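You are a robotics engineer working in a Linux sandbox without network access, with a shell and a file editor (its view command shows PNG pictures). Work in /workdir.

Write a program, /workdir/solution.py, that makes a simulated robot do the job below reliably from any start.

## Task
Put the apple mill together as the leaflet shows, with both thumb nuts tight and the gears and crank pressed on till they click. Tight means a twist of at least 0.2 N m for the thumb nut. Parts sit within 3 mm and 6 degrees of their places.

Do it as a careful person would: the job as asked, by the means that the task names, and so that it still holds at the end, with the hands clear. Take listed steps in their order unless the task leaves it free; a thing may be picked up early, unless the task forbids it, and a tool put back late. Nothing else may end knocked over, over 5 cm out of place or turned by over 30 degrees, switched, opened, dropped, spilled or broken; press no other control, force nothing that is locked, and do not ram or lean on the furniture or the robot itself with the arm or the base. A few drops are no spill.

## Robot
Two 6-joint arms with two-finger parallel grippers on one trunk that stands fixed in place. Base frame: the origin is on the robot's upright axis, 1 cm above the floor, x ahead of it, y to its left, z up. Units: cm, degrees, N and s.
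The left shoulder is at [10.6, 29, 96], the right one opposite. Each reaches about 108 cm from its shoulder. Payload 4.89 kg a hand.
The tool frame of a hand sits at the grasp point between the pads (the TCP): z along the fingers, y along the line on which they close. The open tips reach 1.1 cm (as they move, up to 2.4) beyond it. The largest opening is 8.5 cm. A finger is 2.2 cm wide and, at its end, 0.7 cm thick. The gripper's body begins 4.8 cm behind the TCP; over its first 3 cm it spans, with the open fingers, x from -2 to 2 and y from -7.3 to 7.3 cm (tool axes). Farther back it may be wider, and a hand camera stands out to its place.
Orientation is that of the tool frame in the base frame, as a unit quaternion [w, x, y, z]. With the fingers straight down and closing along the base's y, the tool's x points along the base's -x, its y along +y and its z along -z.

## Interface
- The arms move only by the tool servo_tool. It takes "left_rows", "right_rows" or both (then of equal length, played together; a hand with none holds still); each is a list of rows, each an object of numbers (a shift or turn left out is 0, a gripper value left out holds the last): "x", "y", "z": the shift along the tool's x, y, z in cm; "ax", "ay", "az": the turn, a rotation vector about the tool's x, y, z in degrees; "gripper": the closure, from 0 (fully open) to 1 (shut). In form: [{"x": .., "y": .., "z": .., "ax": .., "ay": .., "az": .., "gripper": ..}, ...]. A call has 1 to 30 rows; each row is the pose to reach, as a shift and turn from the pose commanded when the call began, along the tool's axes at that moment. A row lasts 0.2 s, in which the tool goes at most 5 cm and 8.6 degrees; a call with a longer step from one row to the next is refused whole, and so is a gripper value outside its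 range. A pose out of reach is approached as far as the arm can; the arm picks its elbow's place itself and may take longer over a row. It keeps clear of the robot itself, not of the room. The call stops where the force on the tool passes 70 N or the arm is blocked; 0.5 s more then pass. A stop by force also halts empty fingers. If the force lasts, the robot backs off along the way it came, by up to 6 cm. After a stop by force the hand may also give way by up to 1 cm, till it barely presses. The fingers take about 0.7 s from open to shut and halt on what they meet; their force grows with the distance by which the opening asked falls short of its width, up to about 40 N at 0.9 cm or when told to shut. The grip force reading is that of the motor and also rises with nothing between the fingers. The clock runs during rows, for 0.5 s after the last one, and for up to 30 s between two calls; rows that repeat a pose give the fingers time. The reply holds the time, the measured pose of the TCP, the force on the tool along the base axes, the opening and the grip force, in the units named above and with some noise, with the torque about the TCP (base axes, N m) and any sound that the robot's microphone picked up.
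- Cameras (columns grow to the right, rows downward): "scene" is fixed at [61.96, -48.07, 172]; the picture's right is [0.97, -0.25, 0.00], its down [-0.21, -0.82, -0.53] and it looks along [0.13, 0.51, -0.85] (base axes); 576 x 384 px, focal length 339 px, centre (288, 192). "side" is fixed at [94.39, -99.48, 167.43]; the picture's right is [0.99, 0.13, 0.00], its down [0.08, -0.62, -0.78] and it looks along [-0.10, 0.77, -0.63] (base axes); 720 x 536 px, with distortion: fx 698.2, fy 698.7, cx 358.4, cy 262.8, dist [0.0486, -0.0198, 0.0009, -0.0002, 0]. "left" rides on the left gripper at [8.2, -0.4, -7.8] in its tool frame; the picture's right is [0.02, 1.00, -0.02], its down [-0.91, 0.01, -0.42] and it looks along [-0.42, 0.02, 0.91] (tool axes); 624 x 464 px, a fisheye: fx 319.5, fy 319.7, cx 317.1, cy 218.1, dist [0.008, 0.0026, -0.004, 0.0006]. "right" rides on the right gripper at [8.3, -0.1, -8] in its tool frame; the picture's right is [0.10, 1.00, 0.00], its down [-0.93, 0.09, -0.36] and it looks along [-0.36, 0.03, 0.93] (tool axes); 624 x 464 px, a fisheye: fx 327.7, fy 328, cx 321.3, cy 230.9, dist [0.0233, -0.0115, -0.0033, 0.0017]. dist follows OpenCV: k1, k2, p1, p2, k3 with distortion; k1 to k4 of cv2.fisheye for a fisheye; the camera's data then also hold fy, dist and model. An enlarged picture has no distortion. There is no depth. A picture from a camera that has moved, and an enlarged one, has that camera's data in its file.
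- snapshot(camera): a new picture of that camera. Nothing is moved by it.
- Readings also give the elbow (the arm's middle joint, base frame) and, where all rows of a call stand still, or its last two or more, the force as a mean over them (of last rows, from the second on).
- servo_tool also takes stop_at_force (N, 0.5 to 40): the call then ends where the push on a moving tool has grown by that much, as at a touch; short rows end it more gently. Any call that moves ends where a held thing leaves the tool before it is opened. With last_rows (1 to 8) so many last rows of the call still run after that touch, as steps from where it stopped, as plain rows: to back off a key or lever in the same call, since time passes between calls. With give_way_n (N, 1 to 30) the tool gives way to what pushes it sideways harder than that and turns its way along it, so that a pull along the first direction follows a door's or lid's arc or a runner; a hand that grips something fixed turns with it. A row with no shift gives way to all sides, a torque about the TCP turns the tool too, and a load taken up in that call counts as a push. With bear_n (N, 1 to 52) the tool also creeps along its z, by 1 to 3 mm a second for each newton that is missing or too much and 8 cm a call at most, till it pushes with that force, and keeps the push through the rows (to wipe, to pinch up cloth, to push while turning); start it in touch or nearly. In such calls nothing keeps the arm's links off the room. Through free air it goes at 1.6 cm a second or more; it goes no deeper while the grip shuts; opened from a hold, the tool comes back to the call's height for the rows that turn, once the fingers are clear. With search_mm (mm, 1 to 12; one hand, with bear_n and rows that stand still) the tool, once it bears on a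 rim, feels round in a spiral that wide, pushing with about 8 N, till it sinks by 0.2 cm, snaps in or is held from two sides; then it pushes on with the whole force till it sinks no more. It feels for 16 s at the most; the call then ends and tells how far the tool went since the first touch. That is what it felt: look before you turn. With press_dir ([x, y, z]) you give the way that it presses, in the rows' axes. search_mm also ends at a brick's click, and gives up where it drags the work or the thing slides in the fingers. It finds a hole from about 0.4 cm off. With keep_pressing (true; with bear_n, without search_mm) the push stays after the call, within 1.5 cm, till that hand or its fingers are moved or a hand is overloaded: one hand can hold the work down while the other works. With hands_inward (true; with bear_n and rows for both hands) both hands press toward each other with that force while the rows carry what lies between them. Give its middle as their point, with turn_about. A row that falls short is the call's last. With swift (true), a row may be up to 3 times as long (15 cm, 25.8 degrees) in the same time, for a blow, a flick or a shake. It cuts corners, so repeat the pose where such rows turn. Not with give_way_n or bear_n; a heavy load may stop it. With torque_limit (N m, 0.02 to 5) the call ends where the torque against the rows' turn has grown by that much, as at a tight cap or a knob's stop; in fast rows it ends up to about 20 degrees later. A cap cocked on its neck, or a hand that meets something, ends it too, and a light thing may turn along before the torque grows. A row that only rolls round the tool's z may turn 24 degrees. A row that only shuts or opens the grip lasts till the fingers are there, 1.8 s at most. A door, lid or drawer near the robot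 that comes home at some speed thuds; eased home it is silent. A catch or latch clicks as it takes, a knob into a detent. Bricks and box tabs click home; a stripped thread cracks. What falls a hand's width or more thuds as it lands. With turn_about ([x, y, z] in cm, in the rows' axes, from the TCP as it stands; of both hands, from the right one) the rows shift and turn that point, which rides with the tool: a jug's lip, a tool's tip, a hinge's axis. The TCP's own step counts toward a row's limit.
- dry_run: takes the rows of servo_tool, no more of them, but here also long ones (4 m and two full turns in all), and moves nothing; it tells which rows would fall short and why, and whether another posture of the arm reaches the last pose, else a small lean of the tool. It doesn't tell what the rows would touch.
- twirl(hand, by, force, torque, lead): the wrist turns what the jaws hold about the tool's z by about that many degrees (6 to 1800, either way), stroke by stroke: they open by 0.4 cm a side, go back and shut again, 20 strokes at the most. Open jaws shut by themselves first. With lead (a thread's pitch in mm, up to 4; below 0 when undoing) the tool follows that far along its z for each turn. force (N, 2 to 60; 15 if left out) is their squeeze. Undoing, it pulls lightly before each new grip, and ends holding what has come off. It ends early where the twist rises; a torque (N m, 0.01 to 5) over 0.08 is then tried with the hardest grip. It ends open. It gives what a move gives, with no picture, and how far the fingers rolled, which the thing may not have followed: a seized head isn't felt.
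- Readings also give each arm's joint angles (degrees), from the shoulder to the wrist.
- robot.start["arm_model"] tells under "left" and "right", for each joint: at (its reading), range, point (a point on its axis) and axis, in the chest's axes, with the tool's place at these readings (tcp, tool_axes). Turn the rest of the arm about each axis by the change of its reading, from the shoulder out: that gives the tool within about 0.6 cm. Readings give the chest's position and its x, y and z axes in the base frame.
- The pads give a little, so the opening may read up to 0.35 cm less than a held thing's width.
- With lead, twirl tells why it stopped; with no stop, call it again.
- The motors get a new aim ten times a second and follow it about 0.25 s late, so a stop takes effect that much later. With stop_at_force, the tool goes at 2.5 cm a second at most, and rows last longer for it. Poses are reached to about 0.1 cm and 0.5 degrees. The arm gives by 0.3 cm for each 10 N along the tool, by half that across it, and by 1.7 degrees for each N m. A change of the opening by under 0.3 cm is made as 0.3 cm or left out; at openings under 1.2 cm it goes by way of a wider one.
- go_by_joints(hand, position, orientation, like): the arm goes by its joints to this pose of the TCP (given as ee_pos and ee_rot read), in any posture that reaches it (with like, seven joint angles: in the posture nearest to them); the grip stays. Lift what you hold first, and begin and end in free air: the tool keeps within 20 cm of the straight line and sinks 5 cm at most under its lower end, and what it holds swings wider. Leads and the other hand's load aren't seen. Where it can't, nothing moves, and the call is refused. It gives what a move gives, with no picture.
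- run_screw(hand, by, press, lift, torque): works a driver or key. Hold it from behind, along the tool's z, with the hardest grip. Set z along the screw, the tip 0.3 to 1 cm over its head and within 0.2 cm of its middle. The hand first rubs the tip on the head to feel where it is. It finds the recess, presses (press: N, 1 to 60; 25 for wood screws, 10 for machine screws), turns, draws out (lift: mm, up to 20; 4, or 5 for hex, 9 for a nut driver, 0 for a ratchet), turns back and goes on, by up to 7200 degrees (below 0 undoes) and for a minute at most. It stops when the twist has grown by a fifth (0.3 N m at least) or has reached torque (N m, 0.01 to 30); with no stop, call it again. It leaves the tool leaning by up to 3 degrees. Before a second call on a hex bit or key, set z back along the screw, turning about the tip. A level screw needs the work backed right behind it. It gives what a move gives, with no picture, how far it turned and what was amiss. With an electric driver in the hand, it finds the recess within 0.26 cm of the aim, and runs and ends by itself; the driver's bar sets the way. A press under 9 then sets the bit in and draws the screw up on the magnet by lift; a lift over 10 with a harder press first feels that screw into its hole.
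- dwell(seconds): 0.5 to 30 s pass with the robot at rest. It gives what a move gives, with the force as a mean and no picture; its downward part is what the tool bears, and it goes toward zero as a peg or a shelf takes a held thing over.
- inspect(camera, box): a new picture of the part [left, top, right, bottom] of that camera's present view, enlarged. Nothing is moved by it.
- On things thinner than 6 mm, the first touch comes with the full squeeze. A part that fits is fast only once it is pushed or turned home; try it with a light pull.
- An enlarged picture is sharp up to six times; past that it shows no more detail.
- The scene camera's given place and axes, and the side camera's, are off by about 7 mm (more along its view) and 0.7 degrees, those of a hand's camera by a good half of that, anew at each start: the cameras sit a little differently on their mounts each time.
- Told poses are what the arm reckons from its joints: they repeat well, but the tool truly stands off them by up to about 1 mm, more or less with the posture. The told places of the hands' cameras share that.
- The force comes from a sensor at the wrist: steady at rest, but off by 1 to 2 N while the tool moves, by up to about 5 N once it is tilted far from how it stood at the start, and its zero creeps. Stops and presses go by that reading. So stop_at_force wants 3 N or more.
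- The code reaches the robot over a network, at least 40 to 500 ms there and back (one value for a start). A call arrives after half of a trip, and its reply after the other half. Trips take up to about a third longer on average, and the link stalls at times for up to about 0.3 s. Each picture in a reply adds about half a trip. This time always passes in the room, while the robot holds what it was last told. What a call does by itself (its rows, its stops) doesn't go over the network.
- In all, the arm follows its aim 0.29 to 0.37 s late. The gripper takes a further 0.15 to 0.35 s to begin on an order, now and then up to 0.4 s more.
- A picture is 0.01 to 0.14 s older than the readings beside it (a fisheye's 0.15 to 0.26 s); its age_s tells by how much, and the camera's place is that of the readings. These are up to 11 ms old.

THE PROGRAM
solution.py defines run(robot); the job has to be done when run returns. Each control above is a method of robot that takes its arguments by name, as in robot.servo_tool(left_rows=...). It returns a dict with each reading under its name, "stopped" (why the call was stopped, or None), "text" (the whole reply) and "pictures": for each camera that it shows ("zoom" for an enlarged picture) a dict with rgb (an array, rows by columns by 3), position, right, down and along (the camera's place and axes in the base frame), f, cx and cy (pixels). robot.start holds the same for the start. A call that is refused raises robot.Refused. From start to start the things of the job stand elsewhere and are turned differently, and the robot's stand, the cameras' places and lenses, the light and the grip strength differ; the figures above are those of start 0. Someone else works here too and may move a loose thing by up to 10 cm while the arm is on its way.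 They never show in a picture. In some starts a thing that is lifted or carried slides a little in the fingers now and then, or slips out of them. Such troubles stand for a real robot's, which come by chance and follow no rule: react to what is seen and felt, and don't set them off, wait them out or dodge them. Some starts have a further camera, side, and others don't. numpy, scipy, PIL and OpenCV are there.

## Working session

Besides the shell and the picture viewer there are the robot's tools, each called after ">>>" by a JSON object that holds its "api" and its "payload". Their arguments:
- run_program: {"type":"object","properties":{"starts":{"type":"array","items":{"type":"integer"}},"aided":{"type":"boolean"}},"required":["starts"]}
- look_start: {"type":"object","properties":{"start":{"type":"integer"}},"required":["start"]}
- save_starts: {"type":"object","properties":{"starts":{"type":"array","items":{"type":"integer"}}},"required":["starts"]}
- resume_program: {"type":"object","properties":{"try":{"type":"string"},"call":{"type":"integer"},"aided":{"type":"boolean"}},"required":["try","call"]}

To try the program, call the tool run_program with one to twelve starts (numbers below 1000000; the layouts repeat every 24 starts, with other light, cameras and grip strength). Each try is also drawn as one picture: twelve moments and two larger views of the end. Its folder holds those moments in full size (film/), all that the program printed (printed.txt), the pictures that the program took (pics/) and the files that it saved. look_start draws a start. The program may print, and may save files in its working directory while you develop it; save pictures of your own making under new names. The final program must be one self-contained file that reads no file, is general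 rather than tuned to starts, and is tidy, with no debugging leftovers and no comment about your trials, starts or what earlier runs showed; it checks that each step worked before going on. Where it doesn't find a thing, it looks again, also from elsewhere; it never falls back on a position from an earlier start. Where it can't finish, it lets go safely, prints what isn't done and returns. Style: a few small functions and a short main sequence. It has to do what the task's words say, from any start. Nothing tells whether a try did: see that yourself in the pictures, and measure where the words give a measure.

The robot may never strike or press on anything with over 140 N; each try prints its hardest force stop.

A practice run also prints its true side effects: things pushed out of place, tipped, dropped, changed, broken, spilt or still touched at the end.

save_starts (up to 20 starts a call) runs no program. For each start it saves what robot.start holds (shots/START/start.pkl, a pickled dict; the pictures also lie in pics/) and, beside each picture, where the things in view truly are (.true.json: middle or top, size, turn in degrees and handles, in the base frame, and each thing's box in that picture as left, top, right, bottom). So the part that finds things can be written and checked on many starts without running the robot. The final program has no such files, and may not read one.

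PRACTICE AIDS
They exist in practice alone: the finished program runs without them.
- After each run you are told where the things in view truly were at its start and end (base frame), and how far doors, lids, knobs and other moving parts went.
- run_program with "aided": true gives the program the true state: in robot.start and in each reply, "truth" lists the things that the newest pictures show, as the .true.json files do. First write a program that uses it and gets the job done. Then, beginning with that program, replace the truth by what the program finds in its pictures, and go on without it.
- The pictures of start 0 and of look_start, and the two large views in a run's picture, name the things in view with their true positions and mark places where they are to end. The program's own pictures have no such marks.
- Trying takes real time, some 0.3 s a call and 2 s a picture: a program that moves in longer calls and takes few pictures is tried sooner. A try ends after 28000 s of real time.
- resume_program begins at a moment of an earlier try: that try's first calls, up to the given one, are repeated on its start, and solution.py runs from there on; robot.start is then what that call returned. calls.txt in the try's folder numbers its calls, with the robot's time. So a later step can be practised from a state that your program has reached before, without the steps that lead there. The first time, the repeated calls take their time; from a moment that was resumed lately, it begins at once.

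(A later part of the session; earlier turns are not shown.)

```bash
cd /workdir && ls && wc -l src/* && cat src/head.py src/a_geometry.py src/b_parts.py
```

```text
build.py
dev
mont.py
pics
runs
shots
show.py
solution.py
src
start0
  208 src/a_geometry.py
  181 src/b_parts.py
  162 src/c_vision.py
  180 src/d_arm.py
   57 src/e_calibrate.py
  152 src/f_find.py
  186 src/g_bench.py
  258 src/h_plan.py
   16 src/head.py
  370 src/i_steps.py
   56 src/j_main.py
 1826 total
import copy
import itertools
import math
import re
from collections import namedtuple
from contextlib import suppress
from functools import cached_property, lru_cache
from operator import itemgetter

import cv2
import numpy as np
from scipy import ndimage
from scipy.sparse import csgraph, csr_matrix
from scipy.spatial import ConvexHull
from scipy.spatial.transform import Rotation
from scipy.stats import trim_mean
# ---------------------------------------------------------------- poses and solids

UP = np.array([0.0, 0.0, 1.0])
inv = np.linalg.inv
norm = np.linalg.norm
first = itemgetter(0)


def pose(axes=np.eye(3), place=(0, 0, 0)):
    T = np.eye(4)
    T[:3, :3], T[:3, 3] = axes, place
    return T


def shift(x=0.0, y=0.0, z=0.0):
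    return pose(place=(x, y, z))


def turn(axis, degrees):
    i, j = {"x": (1, 2), "y": (2, 0), "z": (0, 1)}[axis]
    c, s = math.cos(math.radians(degrees)), math.sin(math.radians(degrees))
    T = np.eye(4)
    T[i, i], T[i, j], T[j, i], T[j, j] = c, -s, s, c
    return T


def motion(v):
    """The pose for six numbers: a shift in cm and a rotation vector in degrees."""
    return pose(cv2.Rodrigues(np.radians(np.asarray(v[3:6], float)))[0], v[:3])


def numbers(T):
    return np.r_[T[:3, 3], Rotation.from_matrix(T[:3, :3]).as_rotvec(degrees=True)]


def apply(T, points):
    return np.asarray(points, float) @ T[:3, :3].T + T[:3, 3]


def unit(v):
    return np.asarray(v, float) / (norm(v, axis=-1, keepdims=True) + 1e-12)


def apart(A, B):
    """Distance and angle between two poses."""
    cosine = (np.sum(A[:3, :3] * B[:3, :3]) - 1) / 2
    return norm(A[:3, 3] - B[:3, 3]), math.degrees(math.acos(min(1.0, max(-1.0, cosine))))


def between(A, B, share):
    return A @ motion(numbers(inv(A) @ B) * share)


def heading(T):
    return math.degrees(math.atan2(T[1, 0], T[0, 0]))


def wrap(angle, period=360.0):
    return (angle + period / 2) % period - period / 2


DOWN = turn("y", 180)
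SIDES = (-1, 1)

# A convex solid between two outlines; `cone` is (foot, head, foot radius, head radius) if it is round.
Solid = namedtuple("Solid", "low high cone", defaults=[None])


def box(x, y, z):
    outline = [(x[0], y[0]), (x[1], y[0]), (x[1], y[1]), (x[0], y[1])]
    return prism(outline, z)


def prism(outline, z):
    return Solid(*(np.array([(x, y, level) for x, y in outline], float) for level in z))


def span(half, middle=0.0):
    return middle - half, middle + half


def circle(radius, count):
    angles = np.arange(count) * 2 * np.pi / count
    return radius * np.c_[np.cos(angles), np.sin(angles), np.zeros(count)]


def lathe(*profile):
    """Round solids about z; the profile lists (z, radius) from foot to head."""
    return [Solid(circle(r0, 12) + z0 * UP, circle(r1, 12) + z1 * UP, (z0 * UP, z1 * UP, r0, r1))
            for (z0, r0), (z1, r1) in zip(profile, profile[1:]) if z1 > z0]


def placed(T, solids):
    return [Solid(apply(T, s.low), apply(T, s.high), s.cone and (*apply(T, s.cone[:2]), *s.cone[2:]))
            for s in solids]


def twice(solids):
    return solids + placed(turn("z", 180), solids)


def line(a, b, step):
    """Edge samples (place and direction) along a straight line."""
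    count = max(1, round(norm(np.subtract(b, a)) / step + 0.013))
    shares = (np.arange(count)[:, None] + 0.5) / count
    return np.c_[a + shares * np.subtract(b, a), np.tile(unit(np.subtract(b, a)), (count, 1))]


def ring(middle, radius, step, axis=UP):
    """Edge samples round a circle."""
    u = unit(np.cross(axis, (0.3, 0.5, 0.8)))
    rays = circle(1, max(10, round(2 * np.pi * radius / step)))[:, :2] @ [u, np.cross(axis, u)]
    return np.c_[middle + radius * rays, np.cross(axis, rays)]


class Shape:
    """A union of convex solids, with the edges that a camera can see on it."""

    def __init__(self, solids, marks=(), step=0.4):
        self.solids, self.marks, self.step = solids, marks, step
        corners = [np.vstack(s[:2]) for s in solids]
        self.bounds = np.array([(c.min(0), c.max(0)) for c in corners])
        boxes = [np.c_[np.vstack([-np.eye(3), np.eye(3)]), np.r_[low, -high]] for low, high in self.bounds]
        faces = [np.unique(np.vstack([ConvexHull(c).equations] + ([] if s.cone else [b])).round(5), axis=0)
                 for s, c, b in zip(solids, corners, boxes)]
        most = max(map(len, faces))
        self.planes = np.array([f[np.arange(most) % len(f)] for f in faces], np.float32)
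        self.corners = np.vstack(corners)
        self.middle = (self.corners.min(0) + self.corners.max(0)) / 2
        self.radius = norm(self.corners - self.middle, axis=1).max()

    def distance(self, points, near=slice(None)):
        """Signed distance of the points from the shape (a lower bound outside it)."""
        planes = self.planes[near]
        heights = np.float32(points) @ planes[..., :3].reshape(-1, 3).T + planes[..., 3].ravel()
        return heights.reshape(len(points), len(planes), -1).max(2).min(1)

    def hides(self, points, eye):
        """Which of the points the shape hides from the eye."""
        rays = eye - points
        lengths = norm(rays, axis=1, keepdims=True)
        normals = self.planes[..., :3].reshape(-1, 3).T
        heights = np.float32(points) @ normals + self.planes[..., 3].ravel() + np.float32(0.015)
        slopes = np.float32(rays / lengths) @ normals + np.float32(1e-9)
        cuts, slopes = (a.reshape(len(points), *self.planes.shape[:2]) for a in (-heights / slopes, slopes))
        enter = np.maximum(np.where(slopes < 0, cuts, -1e9).max(2), 0.02)
        leave = np.minimum(np.where(slopes >= 0, cuts, 1e9).min(2), lengths)
        return (enter < leave).any(1)

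    @cached_property
    def creases(self):
        straight, curved = [np.zeros((0, 6))], list(self.marks)
        for s in self.solids:
            if s.cone:
                axis = unit(s.cone[1] - s.cone[0])
                curved += [ring(s.cone[k], s.cone[2 + k], self.step, axis) for k in (0, 1)]
            else:
                for starts, ends in ((s.low, np.roll(s.low, 1, 0)), (s.high, np.roll(s.high, 1, 0)), s[:2]):
                    straight += [line(a, b, self.step) for a, b in zip(starts, ends) if norm(a - b) > 0.15]
        edges = np.vstack(straight)
        if len(edges):
            u = unit(np.cross(edges[:, 3:], (0.31, 0.52, 0.79)))
            v = np.cross(edges[:, 3:], u)
            filled = sum(self.distance(edges[:, :3] + c * u + s * v) < 0 for c, s, _ in circle(0.04, 24))
            edges = edges[(abs(filled - 12) > 1) & (filled < 23)]
        edges = np.vstack([edges, *curved])
        return edges[np.sort(np.unique(edges[:, :3].round(2), axis=0, return_index=True)[1])]

    def edges(self, eye):
        """Creases, and the outlines of round solids as seen from the eye."""
        found = [self.creases]
        for a, b, ra, rb in (s.cone for s in self.solids if s.cone):
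            axis, ray = unit(b - a), eye - a
            across = ray - axis * (ray @ axis)
            cosine = (ra + (rb - ra) * (ray @ axis) / norm(b - a)) / (norm(across) + 1e-9)
            if abs(cosine) < 0.9:
                for side in SIDES:
                    out = unit(across) * cosine + side * np.cross(axis, unit(across)) * math.sqrt(1 - cosine ** 2)
                    found.append(line(a + ra * out, b + rb * out, self.step / 1.5))
        return np.vstack(found)

    @cached_property
    def skin(self):
        """Points all over the surface, for collision checks."""
        points = []
        for s in self.solids:
            count = math.ceil(norm(s.high - s.low, axis=1).max() / 0.8)
            for share in np.linspace(0, 1, count + 1):
                outline = s.low + share * (s.high - s.low)
                points += [outline] + [line(a, b, 0.8)[:, :3] for a, b in zip(outline, np.roll(outline, 1, 0))]
        points = np.vstack(points)
        points = points[self.distance(points) > -0.05]
        return points[np.unique((points / 0.6).round(), axis=0, return_index=True)[1]]

    def closest(self, points, enough):
        """The least distance of any of the points from the shape, or `enough` if it is more."""
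        low, high = self.bounds[:, 0] - enough, self.bounds[:, 1] + enough
        points = points[((points > low.min(0)) & (points < high.max(0))).all(1)]
        near = ((points.max(0, initial=-1e9) > low) & (points.min(0, initial=1e9) < high)).all(1)
        return min(enough, self.distance(points, near).min()) if near.any() else enough


def gap(a, A, b, B, enough=1.0):
    """The distance between two shapes at their poses (below 0 if they overlap), or `enough` if it is more."""
    if norm(apply(A, a.middle) - apply(B, b.middle)) > a.radius + b.radius + enough:
        return enough
    T = inv(B) @ A
    return min(b.closest(apply(T, a.skin), enough), a.closest(apply(inv(T), b.skin), enough))
# ---------------------------------------------------------------- the parts and how to hold them

WIDEST, PAD, ROUGH = 8.53, 2.2, 6


def tip_reach(opening):
    """How far the finger tips stand out beyond the TCP."""
    return 1.1 + 5.7 * (math.sqrt(1 - ((opening / 2 - 0.52) / 5.7) ** 2) - 0.756)


class Grip:
    """The tool's pose in the part's frame, the width between the pads, and how much less good this grip is.

    A grip that costs ROUGH or more serves to shift a part on the table, but not to fit it."""

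    def __init__(self, pose, width, cost):
        self.pose, self.width, self.cost = pose, width, cost


def pinches(site, width, tilts, cost=0.0):
    """Grips whose pads reach down to the site and close along its y, leaning about that line."""
    grips = []
    for tilt in tilts:
        corner = -np.sign(tilt) * PAD / 2
        T = site @ DOWN @ shift(corner * max(-1, 1 - abs(tilt) / 45)) @ turn("y", tilt)
        T = T @ shift(-corner, 0, -tip_reach(width))
        grips += [Grip(T @ turn("z", flip), width, cost) for flip in (0, 180)]
    return grips


def turns(axis, count):
    return [turn(axis, 360 * k / count) for k in range(count)]


class Kind:
    """A sort of part: `alike` are the turns that leave it as it is, `stances` the ways it rests on the table."""

    def __init__(self, name, shape, alike=turns("z", 2), stances=(np.eye(4),), grips=(), count=1):
        self.name, self.shape, self.stances, self.grips, self.count = name, shape, stances, grips, count
        self.alike = np.array(alike)


TILTS, STEEP_TILTS = range(-50, 51, 10), range(-60, 61, 10)
ACROSS = turn("z", 90)
WALL, WALL_TOP, AXLE, AXLE_HEIGHT, HOPPER_HEIGHT = 7.1, 12.15, 2.9, 11.47, 14.48


def frame():
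    """Its label faces -y; the rollers lie along y."""
    wall = span(0.9, WALL)
    half = [box(span(2.25), wall, (1.8, WALL_TOP)), box((5.87, 11), span(4.85), (1.45, 1.8))]
    half += placed(shift(0, WALL), lathe((WALL_TOP, 0.4), (14.15, 0.4), (14.3, 0.3)))
    for s in SIDES:
        for x0, x1, top in ((2.25, 3.55, 10.87), (3.55, 6.07, WALL_TOP), (6.07, 7.13, 8.05), (7.13, 8.2, WALL_TOP)):
            half.append(box((s * x0, s * x1), wall, (1.8, top)))
        half.append(box((s * 6.07, s * 7.13), (6.65, 8), (8.05, WALL_TOP)))
        half += placed(shift(s * 4.8, WALL), lathe((WALL_TOP, 0.28), (12.55, 0.28), (12.98, 0.15)))
    base = [box(span(11), y, z) for y, z in (((-12, 9.5), (0, 1.45)), ((-12, -4.85), (1.45, 1.8)),
                                             ((4.85, 9.5), (1.45, 1.8)))]
    label = apply(shift(y=-8.02) @ turn("x", 90), box(span(3.53), (3.5, 5.37), (0, 0)).low)
    marks = [line(a, b, 0.4) for a, b in zip(label, np.roll(label, 1, 0))]
    grips = [g for s in SIDES for g in pinches(shift(0, s * WALL, 9.9), 1.8, range(-30, 31, 15), max(s, 0))]
    return Kind("frame", Shape(twice(half) + base, marks), [np.eye(4)], grips=grips)


def dish():
    def outline(inset):
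        corners = [np.array([5.05 * sx, 4.05 * sy, 0]) + circle(0.7 - inset, 8)[(2 * k + n) % 8]
                   for k, (sx, sy) in enumerate(((1, 1), (-1, 1), (-1, -1), (1, -1))) for n in range(3)]
        return np.array(corners)

    outer, inner = outline(0), outline(0.28)
    walls = [prism(np.array([outer[k - 1], outer[k], inner[k], inner[k - 1]])[:, :2], (0.3, 4.45)) for k in range(12)]
    grips = [g for y in (-1.5, 0, 1.5) for g in pinches(shift(5.61, y, 2.2) @ ACROSS, 0.28, TILTS, abs(y) / 3)]
    grips += pinches(shift(0, 4.61, 2.2), 0.28, TILTS)
    return Kind("pulp dish", Shape(walls + [prism(outer[:, :2], (0, 0.3))]), grips=grips)


def roller(name, *tip, count=1):
    """It lies along y, with its long end toward -y."""
    profile = [(-9.65, 0.6), (-6.1, 0.6), (-6.1, 0.73), (-5.86, 1.0), (-4.17, 1.0), (-4.17, 2.68)]
    profile += [(-z, radius) for z, radius in profile[:0:-1]] + list(tip)
    grips = [g for tilt in TILTS for g in pinches(ACROSS @ turn("y", tilt) @ shift(z=(tilt / 80) ** 2 - 1.2), 5.3, [0])]
    return Kind(name, Shape(placed(turn("x", 90), lathe(*profile))), turns("y", 48), (shift(z=4.0), shift(z=2.68)), grips, count)


def board():
    thick = span(0.5)
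    solids = [box(thick, span(6.59), (0, 4.05)), box(thick, span(6), (4.05, 7.82)), box(span(0.9), span(4), (0, 0.6))]
    return Kind("scraper board", Shape(solids + twice([box(thick, (3.1, 6), (7.82, 8.65))])),
                grips=[g for tilt in TILTS for g in pinches(shift(z=5.7 + (tilt / 50) ** 2) @ ACROSS, 1.0, [tilt])], count=2)


def bar():
    holes = [ring((x, 0, z), 0.33 if x else 0.44, 0.2) for x in (-4.8, 0, 4.8) for z in (0, 1.2)]
    over = shift(z=1.2) @ turn("x", 180)
    grips = [g for x in (0, -3, 3) for g in pinches(shift(x, 0, 0.22), 1.7, STEEP_TILTS, abs(x))]
    grips += [g for x in (-5.5, 0, 5.5) for yaw in (-20, 20)
              for g in pinches(shift(x, 0, 0.22) @ turn("z", yaw), 2.1, (-50, -35, 35, 50), ROUGH)]
    return Kind("bearing bar", Shape([box(span(7.8), span(0.85), (0, 1.2))], holes),
                [T @ side for T in turns("z", 2) for side in (np.eye(4), over)], grips=grips, count=2)


def nut():
    shape = Shape(lathe((0, 0.76), (0.8, 0.76), (0.8, 1.42), (2, 1.42)), [ring(z * UP, 0.42, 0.15) for z in (0, 2)], 0.2)
    grips = [g for tilt in TILTS for g in pinches(shift(z=0.6 - abs(tilt) / 130), 2.8, [tilt])]
    return Kind("thumb nut", shape, turns("z", 24), grips=grips, count=2)


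def gear(name, teeth, root, pitch, tip, bore):
    """Its hub points along z."""
    flank = [(root - 0.1, 0.33), (pitch, 0.27), (tip, 0.09)]
    tooth = prism([(x, -y) for x, y in flank] + flank[::-1], (0, 1.4))
    solids = lathe((0, root), (1.4, root), (1.4, 1.2), (2.8, 1.2)) + [placed(T, [tooth])[0] for T in turns("z", teeth)]
    return Kind(name, Shape(solids, [ring(z * UP, bore, 0.15) for z in (0, 2.8)], 0.3), turns("z", teeth),
                grips=pinches(shift(z=1.55), 2.4, STEEP_TILTS))


def crank():
    """Its hub stands on z, and its arm points along -y."""
    handle = placed(shift(y=-6.15), lathe((0.65, 0.69), (1.95, 1.1), (5.17, 1.1), (5.67, 0.79)))
    shape = Shape(lathe((0, 1.3), (2.2, 1.3)) + [box(span(0.78), (-6.87, -1.1), (0.01, 0.65))] + handle,
                  [ring(z * UP, 0.61, 0.15) for z in (0, 2.2)], 0.3)
    stances = [shift(z=1.3) @ turn("x", 1.9) @ turn("y", 90 * s) for s in SIDES] + [np.eye(4)]
    grips = [g for tilt in range(-90, 91, 15) for g in pinches(shift(0.5 * np.sign(tilt), 0, 0.8), 2.6, [tilt])]
    grips += pinches(shift(z=0.3) @ ACROSS, 2.6, range(-30, 61, 15))
    for s, roll in itertools.product(SIDES, (-15, 0, 15)):
        site = shift(0, -6.15, 3.6) @ turn("z", roll) @ turn("y", 90 * s) @ shift(z=abs(roll) / 75 - 0.5)
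        grips += pinches(site, 2.2, range(-45, 46, 15), ROUGH)
    grips += [g for s in SIDES for g in pinches(shift(z=1.1) @ turn("y", 90 * s) @ shift(z=-0.8) @ ACROSS, 2.2, STEEP_TILTS, 1)]
    return Kind("crank", shape, [np.eye(4)], stances, grips)


def hopper():
    def corner(z):
        share = max(0, z - 2.3) / 6.2
        return 6 + 3 * share, 5 + 1.8 * share

    def side(z):
        x, y = corner(z)
        return np.array([(-x, y, z), (x, y, z), (x - 0.63, y - 0.62, z), (0.63 - x, y - 0.62, z)])

    def end(z, start=-99, stop=99):
        x, y = corner(z)
        return np.array([(x, max(start, -y), z), (x, min(stop, y), z),
                         (x - 0.63, min(stop, y - 0.62), z), (x - 0.63, max(start, 0.62 - y), z)])

    half = [Solid(side(0), side(2.3)), Solid(side(2.3), side(8.5)), Solid(end(0), end(2.3)), Solid(end(2.3), end(7.7)),
            Solid(end(7.7, stop=-1.25), end(8.5, stop=-1.25)), Solid(end(7.7, 1.25), end(8.5, 1.25)),
            box((6, 6.85), span(3), (1.2, 1.92))]
    grips = pinches(shift(0, 5.7, 5.8) @ turn("x", -16.2), 0.6, range(-40, 41, 10))
    grips += pinches(shift(7.1, 0, 5.2) @ ACROSS @ turn("x", 25.8), 0.57, range(-20, 21, 10), 0.5)
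    return Kind("hopper", Shape(twice(half)), grips=grips)


def guard():
    wide = span(1.2)
    solids = [box(span(10.2), wide, (0.5, 2.2)), box(span(7.7), wide, (0, 0.5))] + twice([box((8.73, 10.2), wide, (0, 0.5))])
    return Kind("finger guard", Shape(solids), grips=[g for x in (0, -4, 4) for g in pinches(shift(x, 0, 0.3), 2.4, TILTS, abs(x) / 2)])


def rest():
    spans = ((-7, -5.2, 4.08), (-5.2, -3.8, 3.4), (-3.8, 3.8, 4.08), (3.8, 5.2, 3.4), (5.2, 7, 4.08))
    wall = [box((x0, x1), (6.5, 7.7), (0.45, top)) for x0, x1, top in spans]
    return Kind("roller rest", Shape([box(span(7), span(8), (0, 0.45))] + twice(wall)))


def crate():
    walls = [box(span(12.9), (8.2, 8.9), (0, 6.4)), box((12.2, 12.9), span(8.2), (0, 6.4))]
    return Kind("apple crate", Shape(twice(walls), step=0.8))


FRAME, DISH, BOARD, BAR, NUT, CRANK, HOPPER, GUARD = frame(), dish(), board(), bar(), nut(), crank(), hopper(), guard()
ROLLER = roller("roller", (9.65, 0.6), count=2)
LONG_ROLLER = roller("long roller", (12.8, 0.6), (13.1, 0.43))
SHORT_ROLLER = roller("short roller", (8.15, 0.6), (8.15, 0.45), (10.5, 0.45), (10.8, 0.3))
SMALL_GEAR, LARGE_GEAR = gear("small gear", 12, 2.0, 2.49, 2.83, 0.47), gear("large gear", 16, 2.81, 3.33, 3.67, 0.63)
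PARTS = (DISH, LONG_ROLLER, SHORT_ROLLER, BOARD, BAR, NUT, SMALL_GEAR, LARGE_GEAR, CRANK, HOPPER, GUARD)
REST, CRATE = rest(), crate()
TABLE = Kind("table", Shape([box(span(36), span(70), (-0.01, 0))], step=1.5))
LEAFLET = Kind("leaflet", Shape([Solid(box((0, 19.3), span(21), (0, 0)).low, box((15.3, 16), span(21), (26.5, 26.5)).low)]))
```

```bash
cd /workdir && cat src/c_vision.py src/d_arm.py
```

```text
# ---------------------------------------------------------------- fitting shapes to pictures

def camera_pose(picture):
    axes = np.array([picture["right"], picture["down"], picture["along"]], float).T
    return pose(Rotation.from_matrix(axes).as_matrix(), picture["position"])


class View:
    """A picture, its lens, and the camera's pose; `blinds` are the shapes that ride in front of it."""

    def __init__(self, picture, correction=np.eye(4), blinds=(), hand=None):
        self.told, self.hand, self.blinds = camera_pose(picture), hand, blinds
        self.pose = self.told @ correction
        self.rgb = np.asarray(picture["rgb"])
        self.size = np.array(self.rgb.shape[1::-1])
        self.f = np.array([picture["f"], picture.get("fy", picture["f"])])
        self.centre = np.array([picture["cx"], picture["cy"]]) - 0.5
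        self.model, self.dist = picture.get("model"), picture.get("dist")

    @cached_property
    def image(self):
        """Smoothed, on a scale on which an edge is about as strong in shade as in light."""
        return np.log(cv2.GaussianBlur(np.float32(self.rgb), (0, 0), 0.7) + 40)

    def project(self, points, field=1.6):
        """Pixels of points in the base frame; those outside the lens's field land far off."""
        p = (np.asarray(points, float) - self.pose[:3, 3]) @ self.pose[:3, :3]
        xy = p[:, :2] / np.maximum(p[:, 2:], 1e-3)
        r = norm(xy, axis=1, keepdims=True) + 1e-9
        if self.model == "fisheye":
            t = np.arctan(r)
            xy = xy / r * t * np.polyval([*self.dist[::-1], 1], t * t)
        return np.where(r < field, xy * self.f + self.centre, -1e4)

    def rays(self, pixels):
        """Directions of pixels of the fisheye, in the camera's axes."""
        xy = cv2.fisheye.undistortPoints(((pixels - self.centre) / self.f)[None], np.eye(3), np.float64(self.dist))[0]
        return unit(np.c_[xy, np.ones(len(xy))])

    def holds(self, pixels, rim=4):
        return ((pixels > rim) & (pixels < self.size - 1 - rim)).all(1)

    @cached_property
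    def mask(self):
        """Where the gripper doesn't block the view."""
        mask = np.ones(self.size[::-1], np.uint8)
        for shape, T in self.blinds:
            for solid in shape.solids:
                pixels = self.project(apply(self.pose @ T, np.vstack(solid[:2])), 1e4)
                cv2.fillConvexPoly(mask, cv2.convexHull(np.int32(pixels)), 0)
        return mask

    def clear(self, points):
        """Which far points lie in the picture and beside the gripper."""
        pixels = self.project(points)
        columns, rows = np.clip(pixels, 0, self.size - 1).astype(int).T
        return self.holds(pixels) & (self.mask[rows, columns] > 0)

    def sees(self, points, things):
        """Which points lie in the picture with none of the (shape, pose) things in front."""
        seen = self.holds(self.project(points))
        eye = self.pose[:3, 3]
        for shape, T in [*things, *((shape, self.pose @ T) for shape, T in self.blinds)]:
            rays, middle = unit(points - eye), apply(T, shape.middle) - eye
            near = seen & (norm(np.cross(rays, middle), axis=1) < shape.radius)
            if near.any():
                seen[near] = ~shape.hides(apply(inv(T), points[near]), apply(inv(T), eye))
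        return seen

    def edges(self, shape, T, others=()):
        """The shape's visible edge samples, in its own frame."""
        edges = shape.edges(apply(inv(T), self.pose[:3, 3]))
        points = apply(T, edges[:, :3])
        across = norm(np.cross(unit(points - self.pose[:3, 3]), edges[:, 3:] @ T[:3, :3].T), axis=1)
        return edges[self.sees(points, [(shape, T), *others]) & (across > 0.3)]


class Scan:
    """The picture's edge strength along a short line across each of a shape's edge samples."""

    def __init__(self, view, edges, T, sigma=None, reach=6):
        points = edges[:, :3]
        self.pixels = view.project(apply(T, points))
        along = unit(view.project(apply(T, points + 0.01 * edges[:, 3:])) - self.pixels)
        self.normals = np.c_[-along[:, 1], along[:, 0]]
        moved = [view.project(apply(T @ motion(v), points)) - self.pixels for v in np.eye(6) * 0.01]
        self.slopes = np.clip(np.einsum("kni,ni->nk", moved, self.normals) / 0.01, -500, 500)
        if sigma is not None:
            reach = int(np.clip(2.5 * np.percentile(norm(self.slopes * sigma, axis=1), 90), reach, 90))
        self.reach = reach
        lines = self.pixels[:, None] + np.arange(-reach - 1, reach + 2)[:, None] * self.normals[:, None]
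        strips = [cv2.remap(view.image, np.float32(lines + k * along[:, None]), None, cv2.INTER_LINEAR,
                            borderMode=cv2.BORDER_REPLICATE) for k in (-2, -1, 0, 1, 2)]
        mean, ends = sum(strips) / 5, (strips[4] + strips[3] - strips[1] - strips[0])[:, 1:-1] / 6
        self.strength = np.maximum(norm(mean[:, 2:] - mean[:, :-2], axis=2) / 2 - norm(ends, axis=2), 0)
        self.peaks = (self.strength >= ndimage.maximum_filter1d(self.strength, 5, axis=1)) \
            * self.strength ** 2 / (self.strength ** 2 + 0.04 ** 2)
        self.peaks[:, [0, -1]] = 0

    def nearest(self, width):
        """Offset (pixels) and quality (0 to 1) of the best edge near each sample."""
        offsets = np.arange(-self.reach, self.reach + 1)
        best = np.clip((self.peaks * np.exp(-0.5 * (offsets / width) ** 2)).argmax(1), 1, 2 * self.reach - 1)
        rows = np.arange(len(best))
        a, b, c = (self.strength[rows, best + k] for k in (-1, 0, 1))
        return offsets[best] + np.clip((c - a) / (2 * (2 * b - a - c) + 1e-6), -0.5, 0.5), self.peaks[rows, best]

    def support(self):
        offsets, quality = self.nearest(1.5)
        return quality * np.exp(-0.5 * (offsets / 1.2) ** 2)

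    def votes(self, moves, blur):
        """How well each of many small moves of the shape lays its edges on the picture's."""
        width = max(1.0, float(np.median(norm(self.slopes * blur, axis=1))))
        spread = ndimage.grey_dilation(self.peaks, size=(1, 2 * round(width / 2) + 1))
        spread = np.pad(ndimage.gaussian_filter1d(spread, width * 0.7, axis=1), ((0, 0), (1, 1)))
        rows = np.arange(0, len(spread), len(spread) // 250 + 1)
        columns = np.clip((moves @ self.slopes[rows].T + self.reach + 1.5).astype(int), 0, 2 * self.reach + 2)
        return spread[rows, columns].mean(1) * len(spread)


# A fitted pose, the share of its edges that the pictures bear out, their number, and the weight of the fit.
Fit = namedtuple("Fit", "pose score count weight")


def search(scans, sigma, offset):
    """The move, within sigma of the expected pose, that the scans vote for most."""
    random = np.random.default_rng(0)
    total = sum(len(scan.pixels) for scan in scans)
    moves = random.normal(size=(1500, 6)) * sigma
    moves[0] = 0
    for share in (0.3, 0.15, 0.07):
        votes = sum(scan.votes(moves, sigma * share) for scan in scans) / total
        best = moves[np.argsort(0.004 * (((moves + offset) / sigma) ** 2).sum(1) - votes)[:30]]
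        moves = np.vstack([best, np.repeat(best, 25, 0) + random.normal(size=(750, 6)) * sigma * share * 0.7])
    return best[0]


def fit(shape, expected, views, sigma, others=(), coarse=True):
    """Lays the shape's edges on those of the pictures; sigma tells how far off it may be, in its own axes."""
    sigma, T, weight = np.array(sigma, float), expected, np.zeros((6, 6))

    def visible():
        return [(view, edges) for view in views for edges in [view.edges(shape, T, others)] if len(edges) > 5]

    for share in (1.0, 0.3) if coarse else ():
        scans = [Scan(view, edges, T, sigma * share) for view, edges in visible()]
        if scans:
            T = T @ motion(search(scans, sigma * share, numbers(inv(expected) @ T) * share))
    seen = visible()
    if not seen:
        return Fit(expected, 0.0, 0, weight)
    for width in (3.0, 2.0, 1.5, 1.2, 1.0, 1.0):
        weight, pull = np.zeros((6, 6)), -numbers(inv(expected) @ T) / sigma ** 2
        for view, edges in seen:
            scan = Scan(view, edges, T)
            offsets, quality = scan.nearest(width)
            weighted = scan.slopes.T * quality / (1 + (offsets / width) ** 2) ** 2 * 0.3
            weight, pull = weight + weighted @ scan.slopes, pull + weighted @ offsets
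        T = T @ motion(np.linalg.solve(weight + np.diag(sigma ** -2), pull))
    support = np.concatenate([Scan(view, edges, T).support() for view, edges in seen])
    return Fit(T, float(support.mean()), len(support), weight)
# ---------------------------------------------------------------- the arms

HANDS = ("left", "right")
MIRROR = np.diag([1.0, -1, 1, 1])
SHOULDER = np.array([6.0, -42.0, 96.0])
UPPER_ARM, FOREARM, WRIST_ASIDE, WRIST_AHEAD, HAND_LENGTH = 42.5, 39.2, 13.35, 10.0, 24.2
JOINT_RANGE = np.array([(-120, 120), (-90, 110), (3, 162), (-65, 270), (10, 170), (-175, 175)])


def mirrored(side, T):
    """The left arm is the mirror image of the right one."""
    return T if side == "right" else MIRROR @ T @ MIRROR


def links(q):
    upper = shift(*SHOULDER) @ turn("z", q[0]) @ turn("y", q[1])
    lower = upper @ shift(z=UPPER_ARM) @ turn("y", q[2])
    wrist = lower @ shift(0, WRIST_ASIDE, FOREARM) @ turn("y", -q[3])
    return upper, lower, wrist, wrist @ shift(WRIST_AHEAD) @ turn("x", 90 - q[4])


def tool_pose(side, q):
    return mirrored(side, links(q)[3] @ turn("z", -q[5]) @ shift(z=-HAND_LENGTH) @ DOWN)


def posture(side, T):
    """Joint angles for a tool pose, or for an array of them; NaN where the arm can't take it."""
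    T = mirrored(side, T)
    x, y, z = np.moveaxis(T[..., :3, 3] - HAND_LENGTH * T[..., :3, 2] - SHOULDER, -1, 0)
    with np.errstate(invalid="ignore"):
        pan = np.arctan2(y, x) - np.arcsin(WRIST_ASIDE / np.hypot(x, y))
        c, s = np.cos(pan)[..., None], np.sin(pan)[..., None]
        ahead, aside = c * T[..., 0, :3] + s * T[..., 1, :3], c * T[..., 1, :3] - s * T[..., 0, :3]
        pitch = np.arctan2(-ahead[..., 2], -T[..., 2, 2])
        a = np.sqrt(x * x + y * y - WRIST_ASIDE ** 2) - WRIST_AHEAD * np.cos(pitch)
        b = z + WRIST_AHEAD * np.sin(pitch)
        elbow = np.arccos((a * a + b * b - UPPER_ARM ** 2 - FOREARM ** 2) / (2 * UPPER_ARM * FOREARM))
        lift = np.arctan2(a, b) - np.arctan2(FOREARM * np.sin(elbow), UPPER_ARM + FOREARM * np.cos(elbow))
        q = np.degrees(np.stack([pan, lift, elbow, lift + elbow - pitch, np.arccos(aside[..., 2]),
                                 np.arctan2(aside[..., 0], aside[..., 1])], -1))
    return np.where(((q > JOINT_RANGE[:, 0]) & (q < JOINT_RANGE[:, 1])).all(-1, keepdims=True), q, np.nan)


def strain(side, T):
    """How awkward a tool pose is for the arm: 0 at ease, infinite near a limit."""
    _, _, elbow, _, bend, roll = np.moveaxis(posture(side, T), -1, 0)
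    excess = np.maximum([(abs(elbow - 85) - 51) / 19, (abs(bend - 90) - 40) / 27, (abs(roll) - 135) / 32], 0)
    return np.where((excess < 1).all(0), 3 * (excess ** 2).sum(0), np.inf)


# For each link, the balls (x, y, z, radius) that cover it.
LINK_BALLS = [np.array(balls, float) for balls in (
    [(0, 13.8, z, 7) for z in range(0, 44, 7)] + [(0, 6, UPPER_ARM, 7)],
    [(0, 0, z, 6.5 if z < 6 else 5.3) for z in range(0, 41, 5)] + [(0, 5, FOREARM, 5.3)],
    [(x, 0, 0, 5.2) for x in (-2, 2, 6)],
    [(0, 0, z, 5) for z in (2, -2, -6)] + [(0, 0, -10, 4.5)])]
LOWER_ARM, WRIST, TRUNK_FRONT = slice(-15, None), slice(-9, None), 16


def arm_balls(side, q):
    middles = np.vstack([apply(T, balls[:, :3]) for T, balls in zip(links(q), LINK_BALLS)])
    return middles * (1, 1 if side == "right" else -1, 1), np.vstack(LINK_BALLS)[:, 3]


@lru_cache(None)
def jaws(opening):
    """The gripper up to its flange, in the tool frame."""
    half, tip = opening / 2, tip_reach(opening)
    levels = [(tip, PAD / 2, half, half + 0.75), (tip - 3.8, PAD / 2, half, half + 1.35),
              (tip - 4.8, 1.95, half - 0.4, half + 2.8), (-6.2 - 0.2 * opening, 1.95, 0, 6.2 + 0.17 * opening),
              (-10.3, 1.95, 0, 5.0 + 0.3 * opening)]
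    outlines = [box(span(x), (inner, outer), (z, z)).low for z, x, inner, outer in levels]
    finger = [Solid(a, b) for a, b in zip(outlines, outlines[1:])]
    return Shape(twice(finger) + [box(span(1.95), span(4.2), (-7, -4.8)), box(span(3.2), span(3.8), (-10.3, -7.5))])


def housing(camera):
    """The flange, the camera and their fittings, in the tool frame."""
    x, y, z = camera[:3, 3]
    strut = Solid(box((2, 4), span(1.3), (-13, -13)).low, box(span(1.4, x + 0.6), span(1.3, y), (z - 2.4, z - 2.4)).low)
    return Shape(lathe((-15, 4.1), (-10.3, 3.9)) + [strut, box((-5.6, -3), span(1.8), (-12.2, -8.2))]
                 + placed(camera, [box(span(1.5), span(1.5), (-3.2, 0.1))]))


def straight(A, B, step=4.5, angle=8.0):
    """The poses along the straight way from A to B."""
    distance, degrees = apart(A, B)
    count = max(1, math.ceil(max(distance / step, degrees / angle)))
    return [between(A, B, k / count) for k in range(1, count + 1)]


def sweep(side, a, b):
    """The tool's poses while the joints go evenly from one posture to another."""
    count = 1
    while True:
        poses = [tool_pose(side, a + (b - a) * k / count) for k in range(count + 1)]
        excess = (np.array([apart(A, B) for A, B in zip(poses, poses[1:])]) / (4.4, 7.6)).max()
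        if excess <= 1:
            return poses[1:]
        count = max(count + 1, int(count * excess))


class Trouble(Exception):
    """A step didn't go as planned."""


class Arm:
    """One arm: its readings, its moves and its camera. `load` is the thing in its fingers."""

    def __init__(self, robot, side):
        self.robot, self.side = robot, side
        self.mounts, self.correction, self.load, self.clicked = [], np.eye(4), None, False
        self.read(robot.start)
        self.aim = self.pose
        self.look()
        self.housing = housing(self.mount)

    def read(self, reply):
        w, x, y, z = reply[self.side + "_ee_rot"]
        self.pose = pose(Rotation.from_quat([x, y, z, w]).as_matrix(), reply[self.side + "_ee_pos"])
        self.joints = np.delete(reply[self.side + "_joint angles"], 2)
        self.opening = reply[self.side + "_gripper_width"]
        self.force = np.array(reply[self.side + "_contact_force"])
        self.stopped = reply["stopped"] or ""
        self.clicked |= bool(re.search("heard.*(snap|click)", reply["text"]))
        self.text = reply["text"]  #dbg

    def call(self, tool, aim=None, **arguments):
        """Runs one of the robot's tools; rows count from its aim, which the readings show only roughly."""
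        try:
            self.read(getattr(self.robot, tool)(**arguments))
        except self.robot.Refused as refusal:
            raise Trouble(f"a move was refused ({refusal})") from refusal
        lag = np.zeros(6) if aim is None or self.stopped else numbers(inv(self.pose) @ aim)
        give = np.repeat((0.04, 0.2), 3) * max(1, norm(self.force) - 2)
        self.aim = self.pose @ motion(np.clip(lag, -give, give))
        trace(self, tool, aim, arguments)  #dbg
        if self.load:
            self.load.pose = self.pose @ self.load.held
            if self.has_lost_hold():
                raise Trouble(f"the {self.load.kind.name} slipped out of the fingers")

    def has_lost_hold(self):
        return self.opening < 0.5 * self.load.grip.width or "left the tool" in self.stopped

    def follow(self, poses, opening=None, **options):
        """Leads the tool through the poses; False if it was stopped on the way."""
        rows = [T for A, B in zip([self.aim, *poses], poses) for T in straight(A, B, 4.8, 8.4)]
        grip = {} if opening is None else {"gripper": float(np.clip(1 - opening / WIDEST, 0, 1))}
        while rows:
            count = len(list(itertools.takewhile(lambda T: apart(self.aim, T)[1] < 170, rows[:30])))
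            steps = [dict(zip(("x", "y", "z", "ax", "ay", "az"), numbers(inv(self.aim) @ T).tolist()), **grip)
                     for T in rows[:count]]
            self.call("servo_tool", rows[count - 1], **{self.side + "_rows": steps}, **options)
            if self.stopped:
                return False
            rows = [T for B in rows[count:count + 1] for T in straight(self.aim, B, 4.8, 8.4)] + rows[count + 1:]
        return True

    def slide(self, T, step=2.5, opening=None, **options):
        return self.follow(straight(self.aim, T, step, 2 * step + 1) + [T], opening, **options)

    def open(self, opening):
        self.follow([self.aim], opening)

    def feel(self, direction):
        """Bears lightly in that direction and feels round for a way in."""
        self.call("servo_tool", **{self.side + "_rows": [{}] * 3}, bear_n=8, search_mm=3,
                  press_dir=(direction @ self.pose[:3, :3]).tolist())
        self.slide(self.pose)

    def look(self):
        reply = self.robot.snapshot(camera=self.side)
        picture = reply["pictures"][self.side]
        self.mounts.append(numbers(inv(self.pose) @ camera_pose(picture)))
        self.mount = motion(trim_mean(self.mounts, 0.25))
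        self.pose = camera_pose(picture) @ inv(self.mount)
        blind = jaws(round(self.opening, 1)), inv(self.mount @ self.correction)
        keep(self, picture, reply)  #dbg
        return View(picture, self.correction, [blind], self.side)
```

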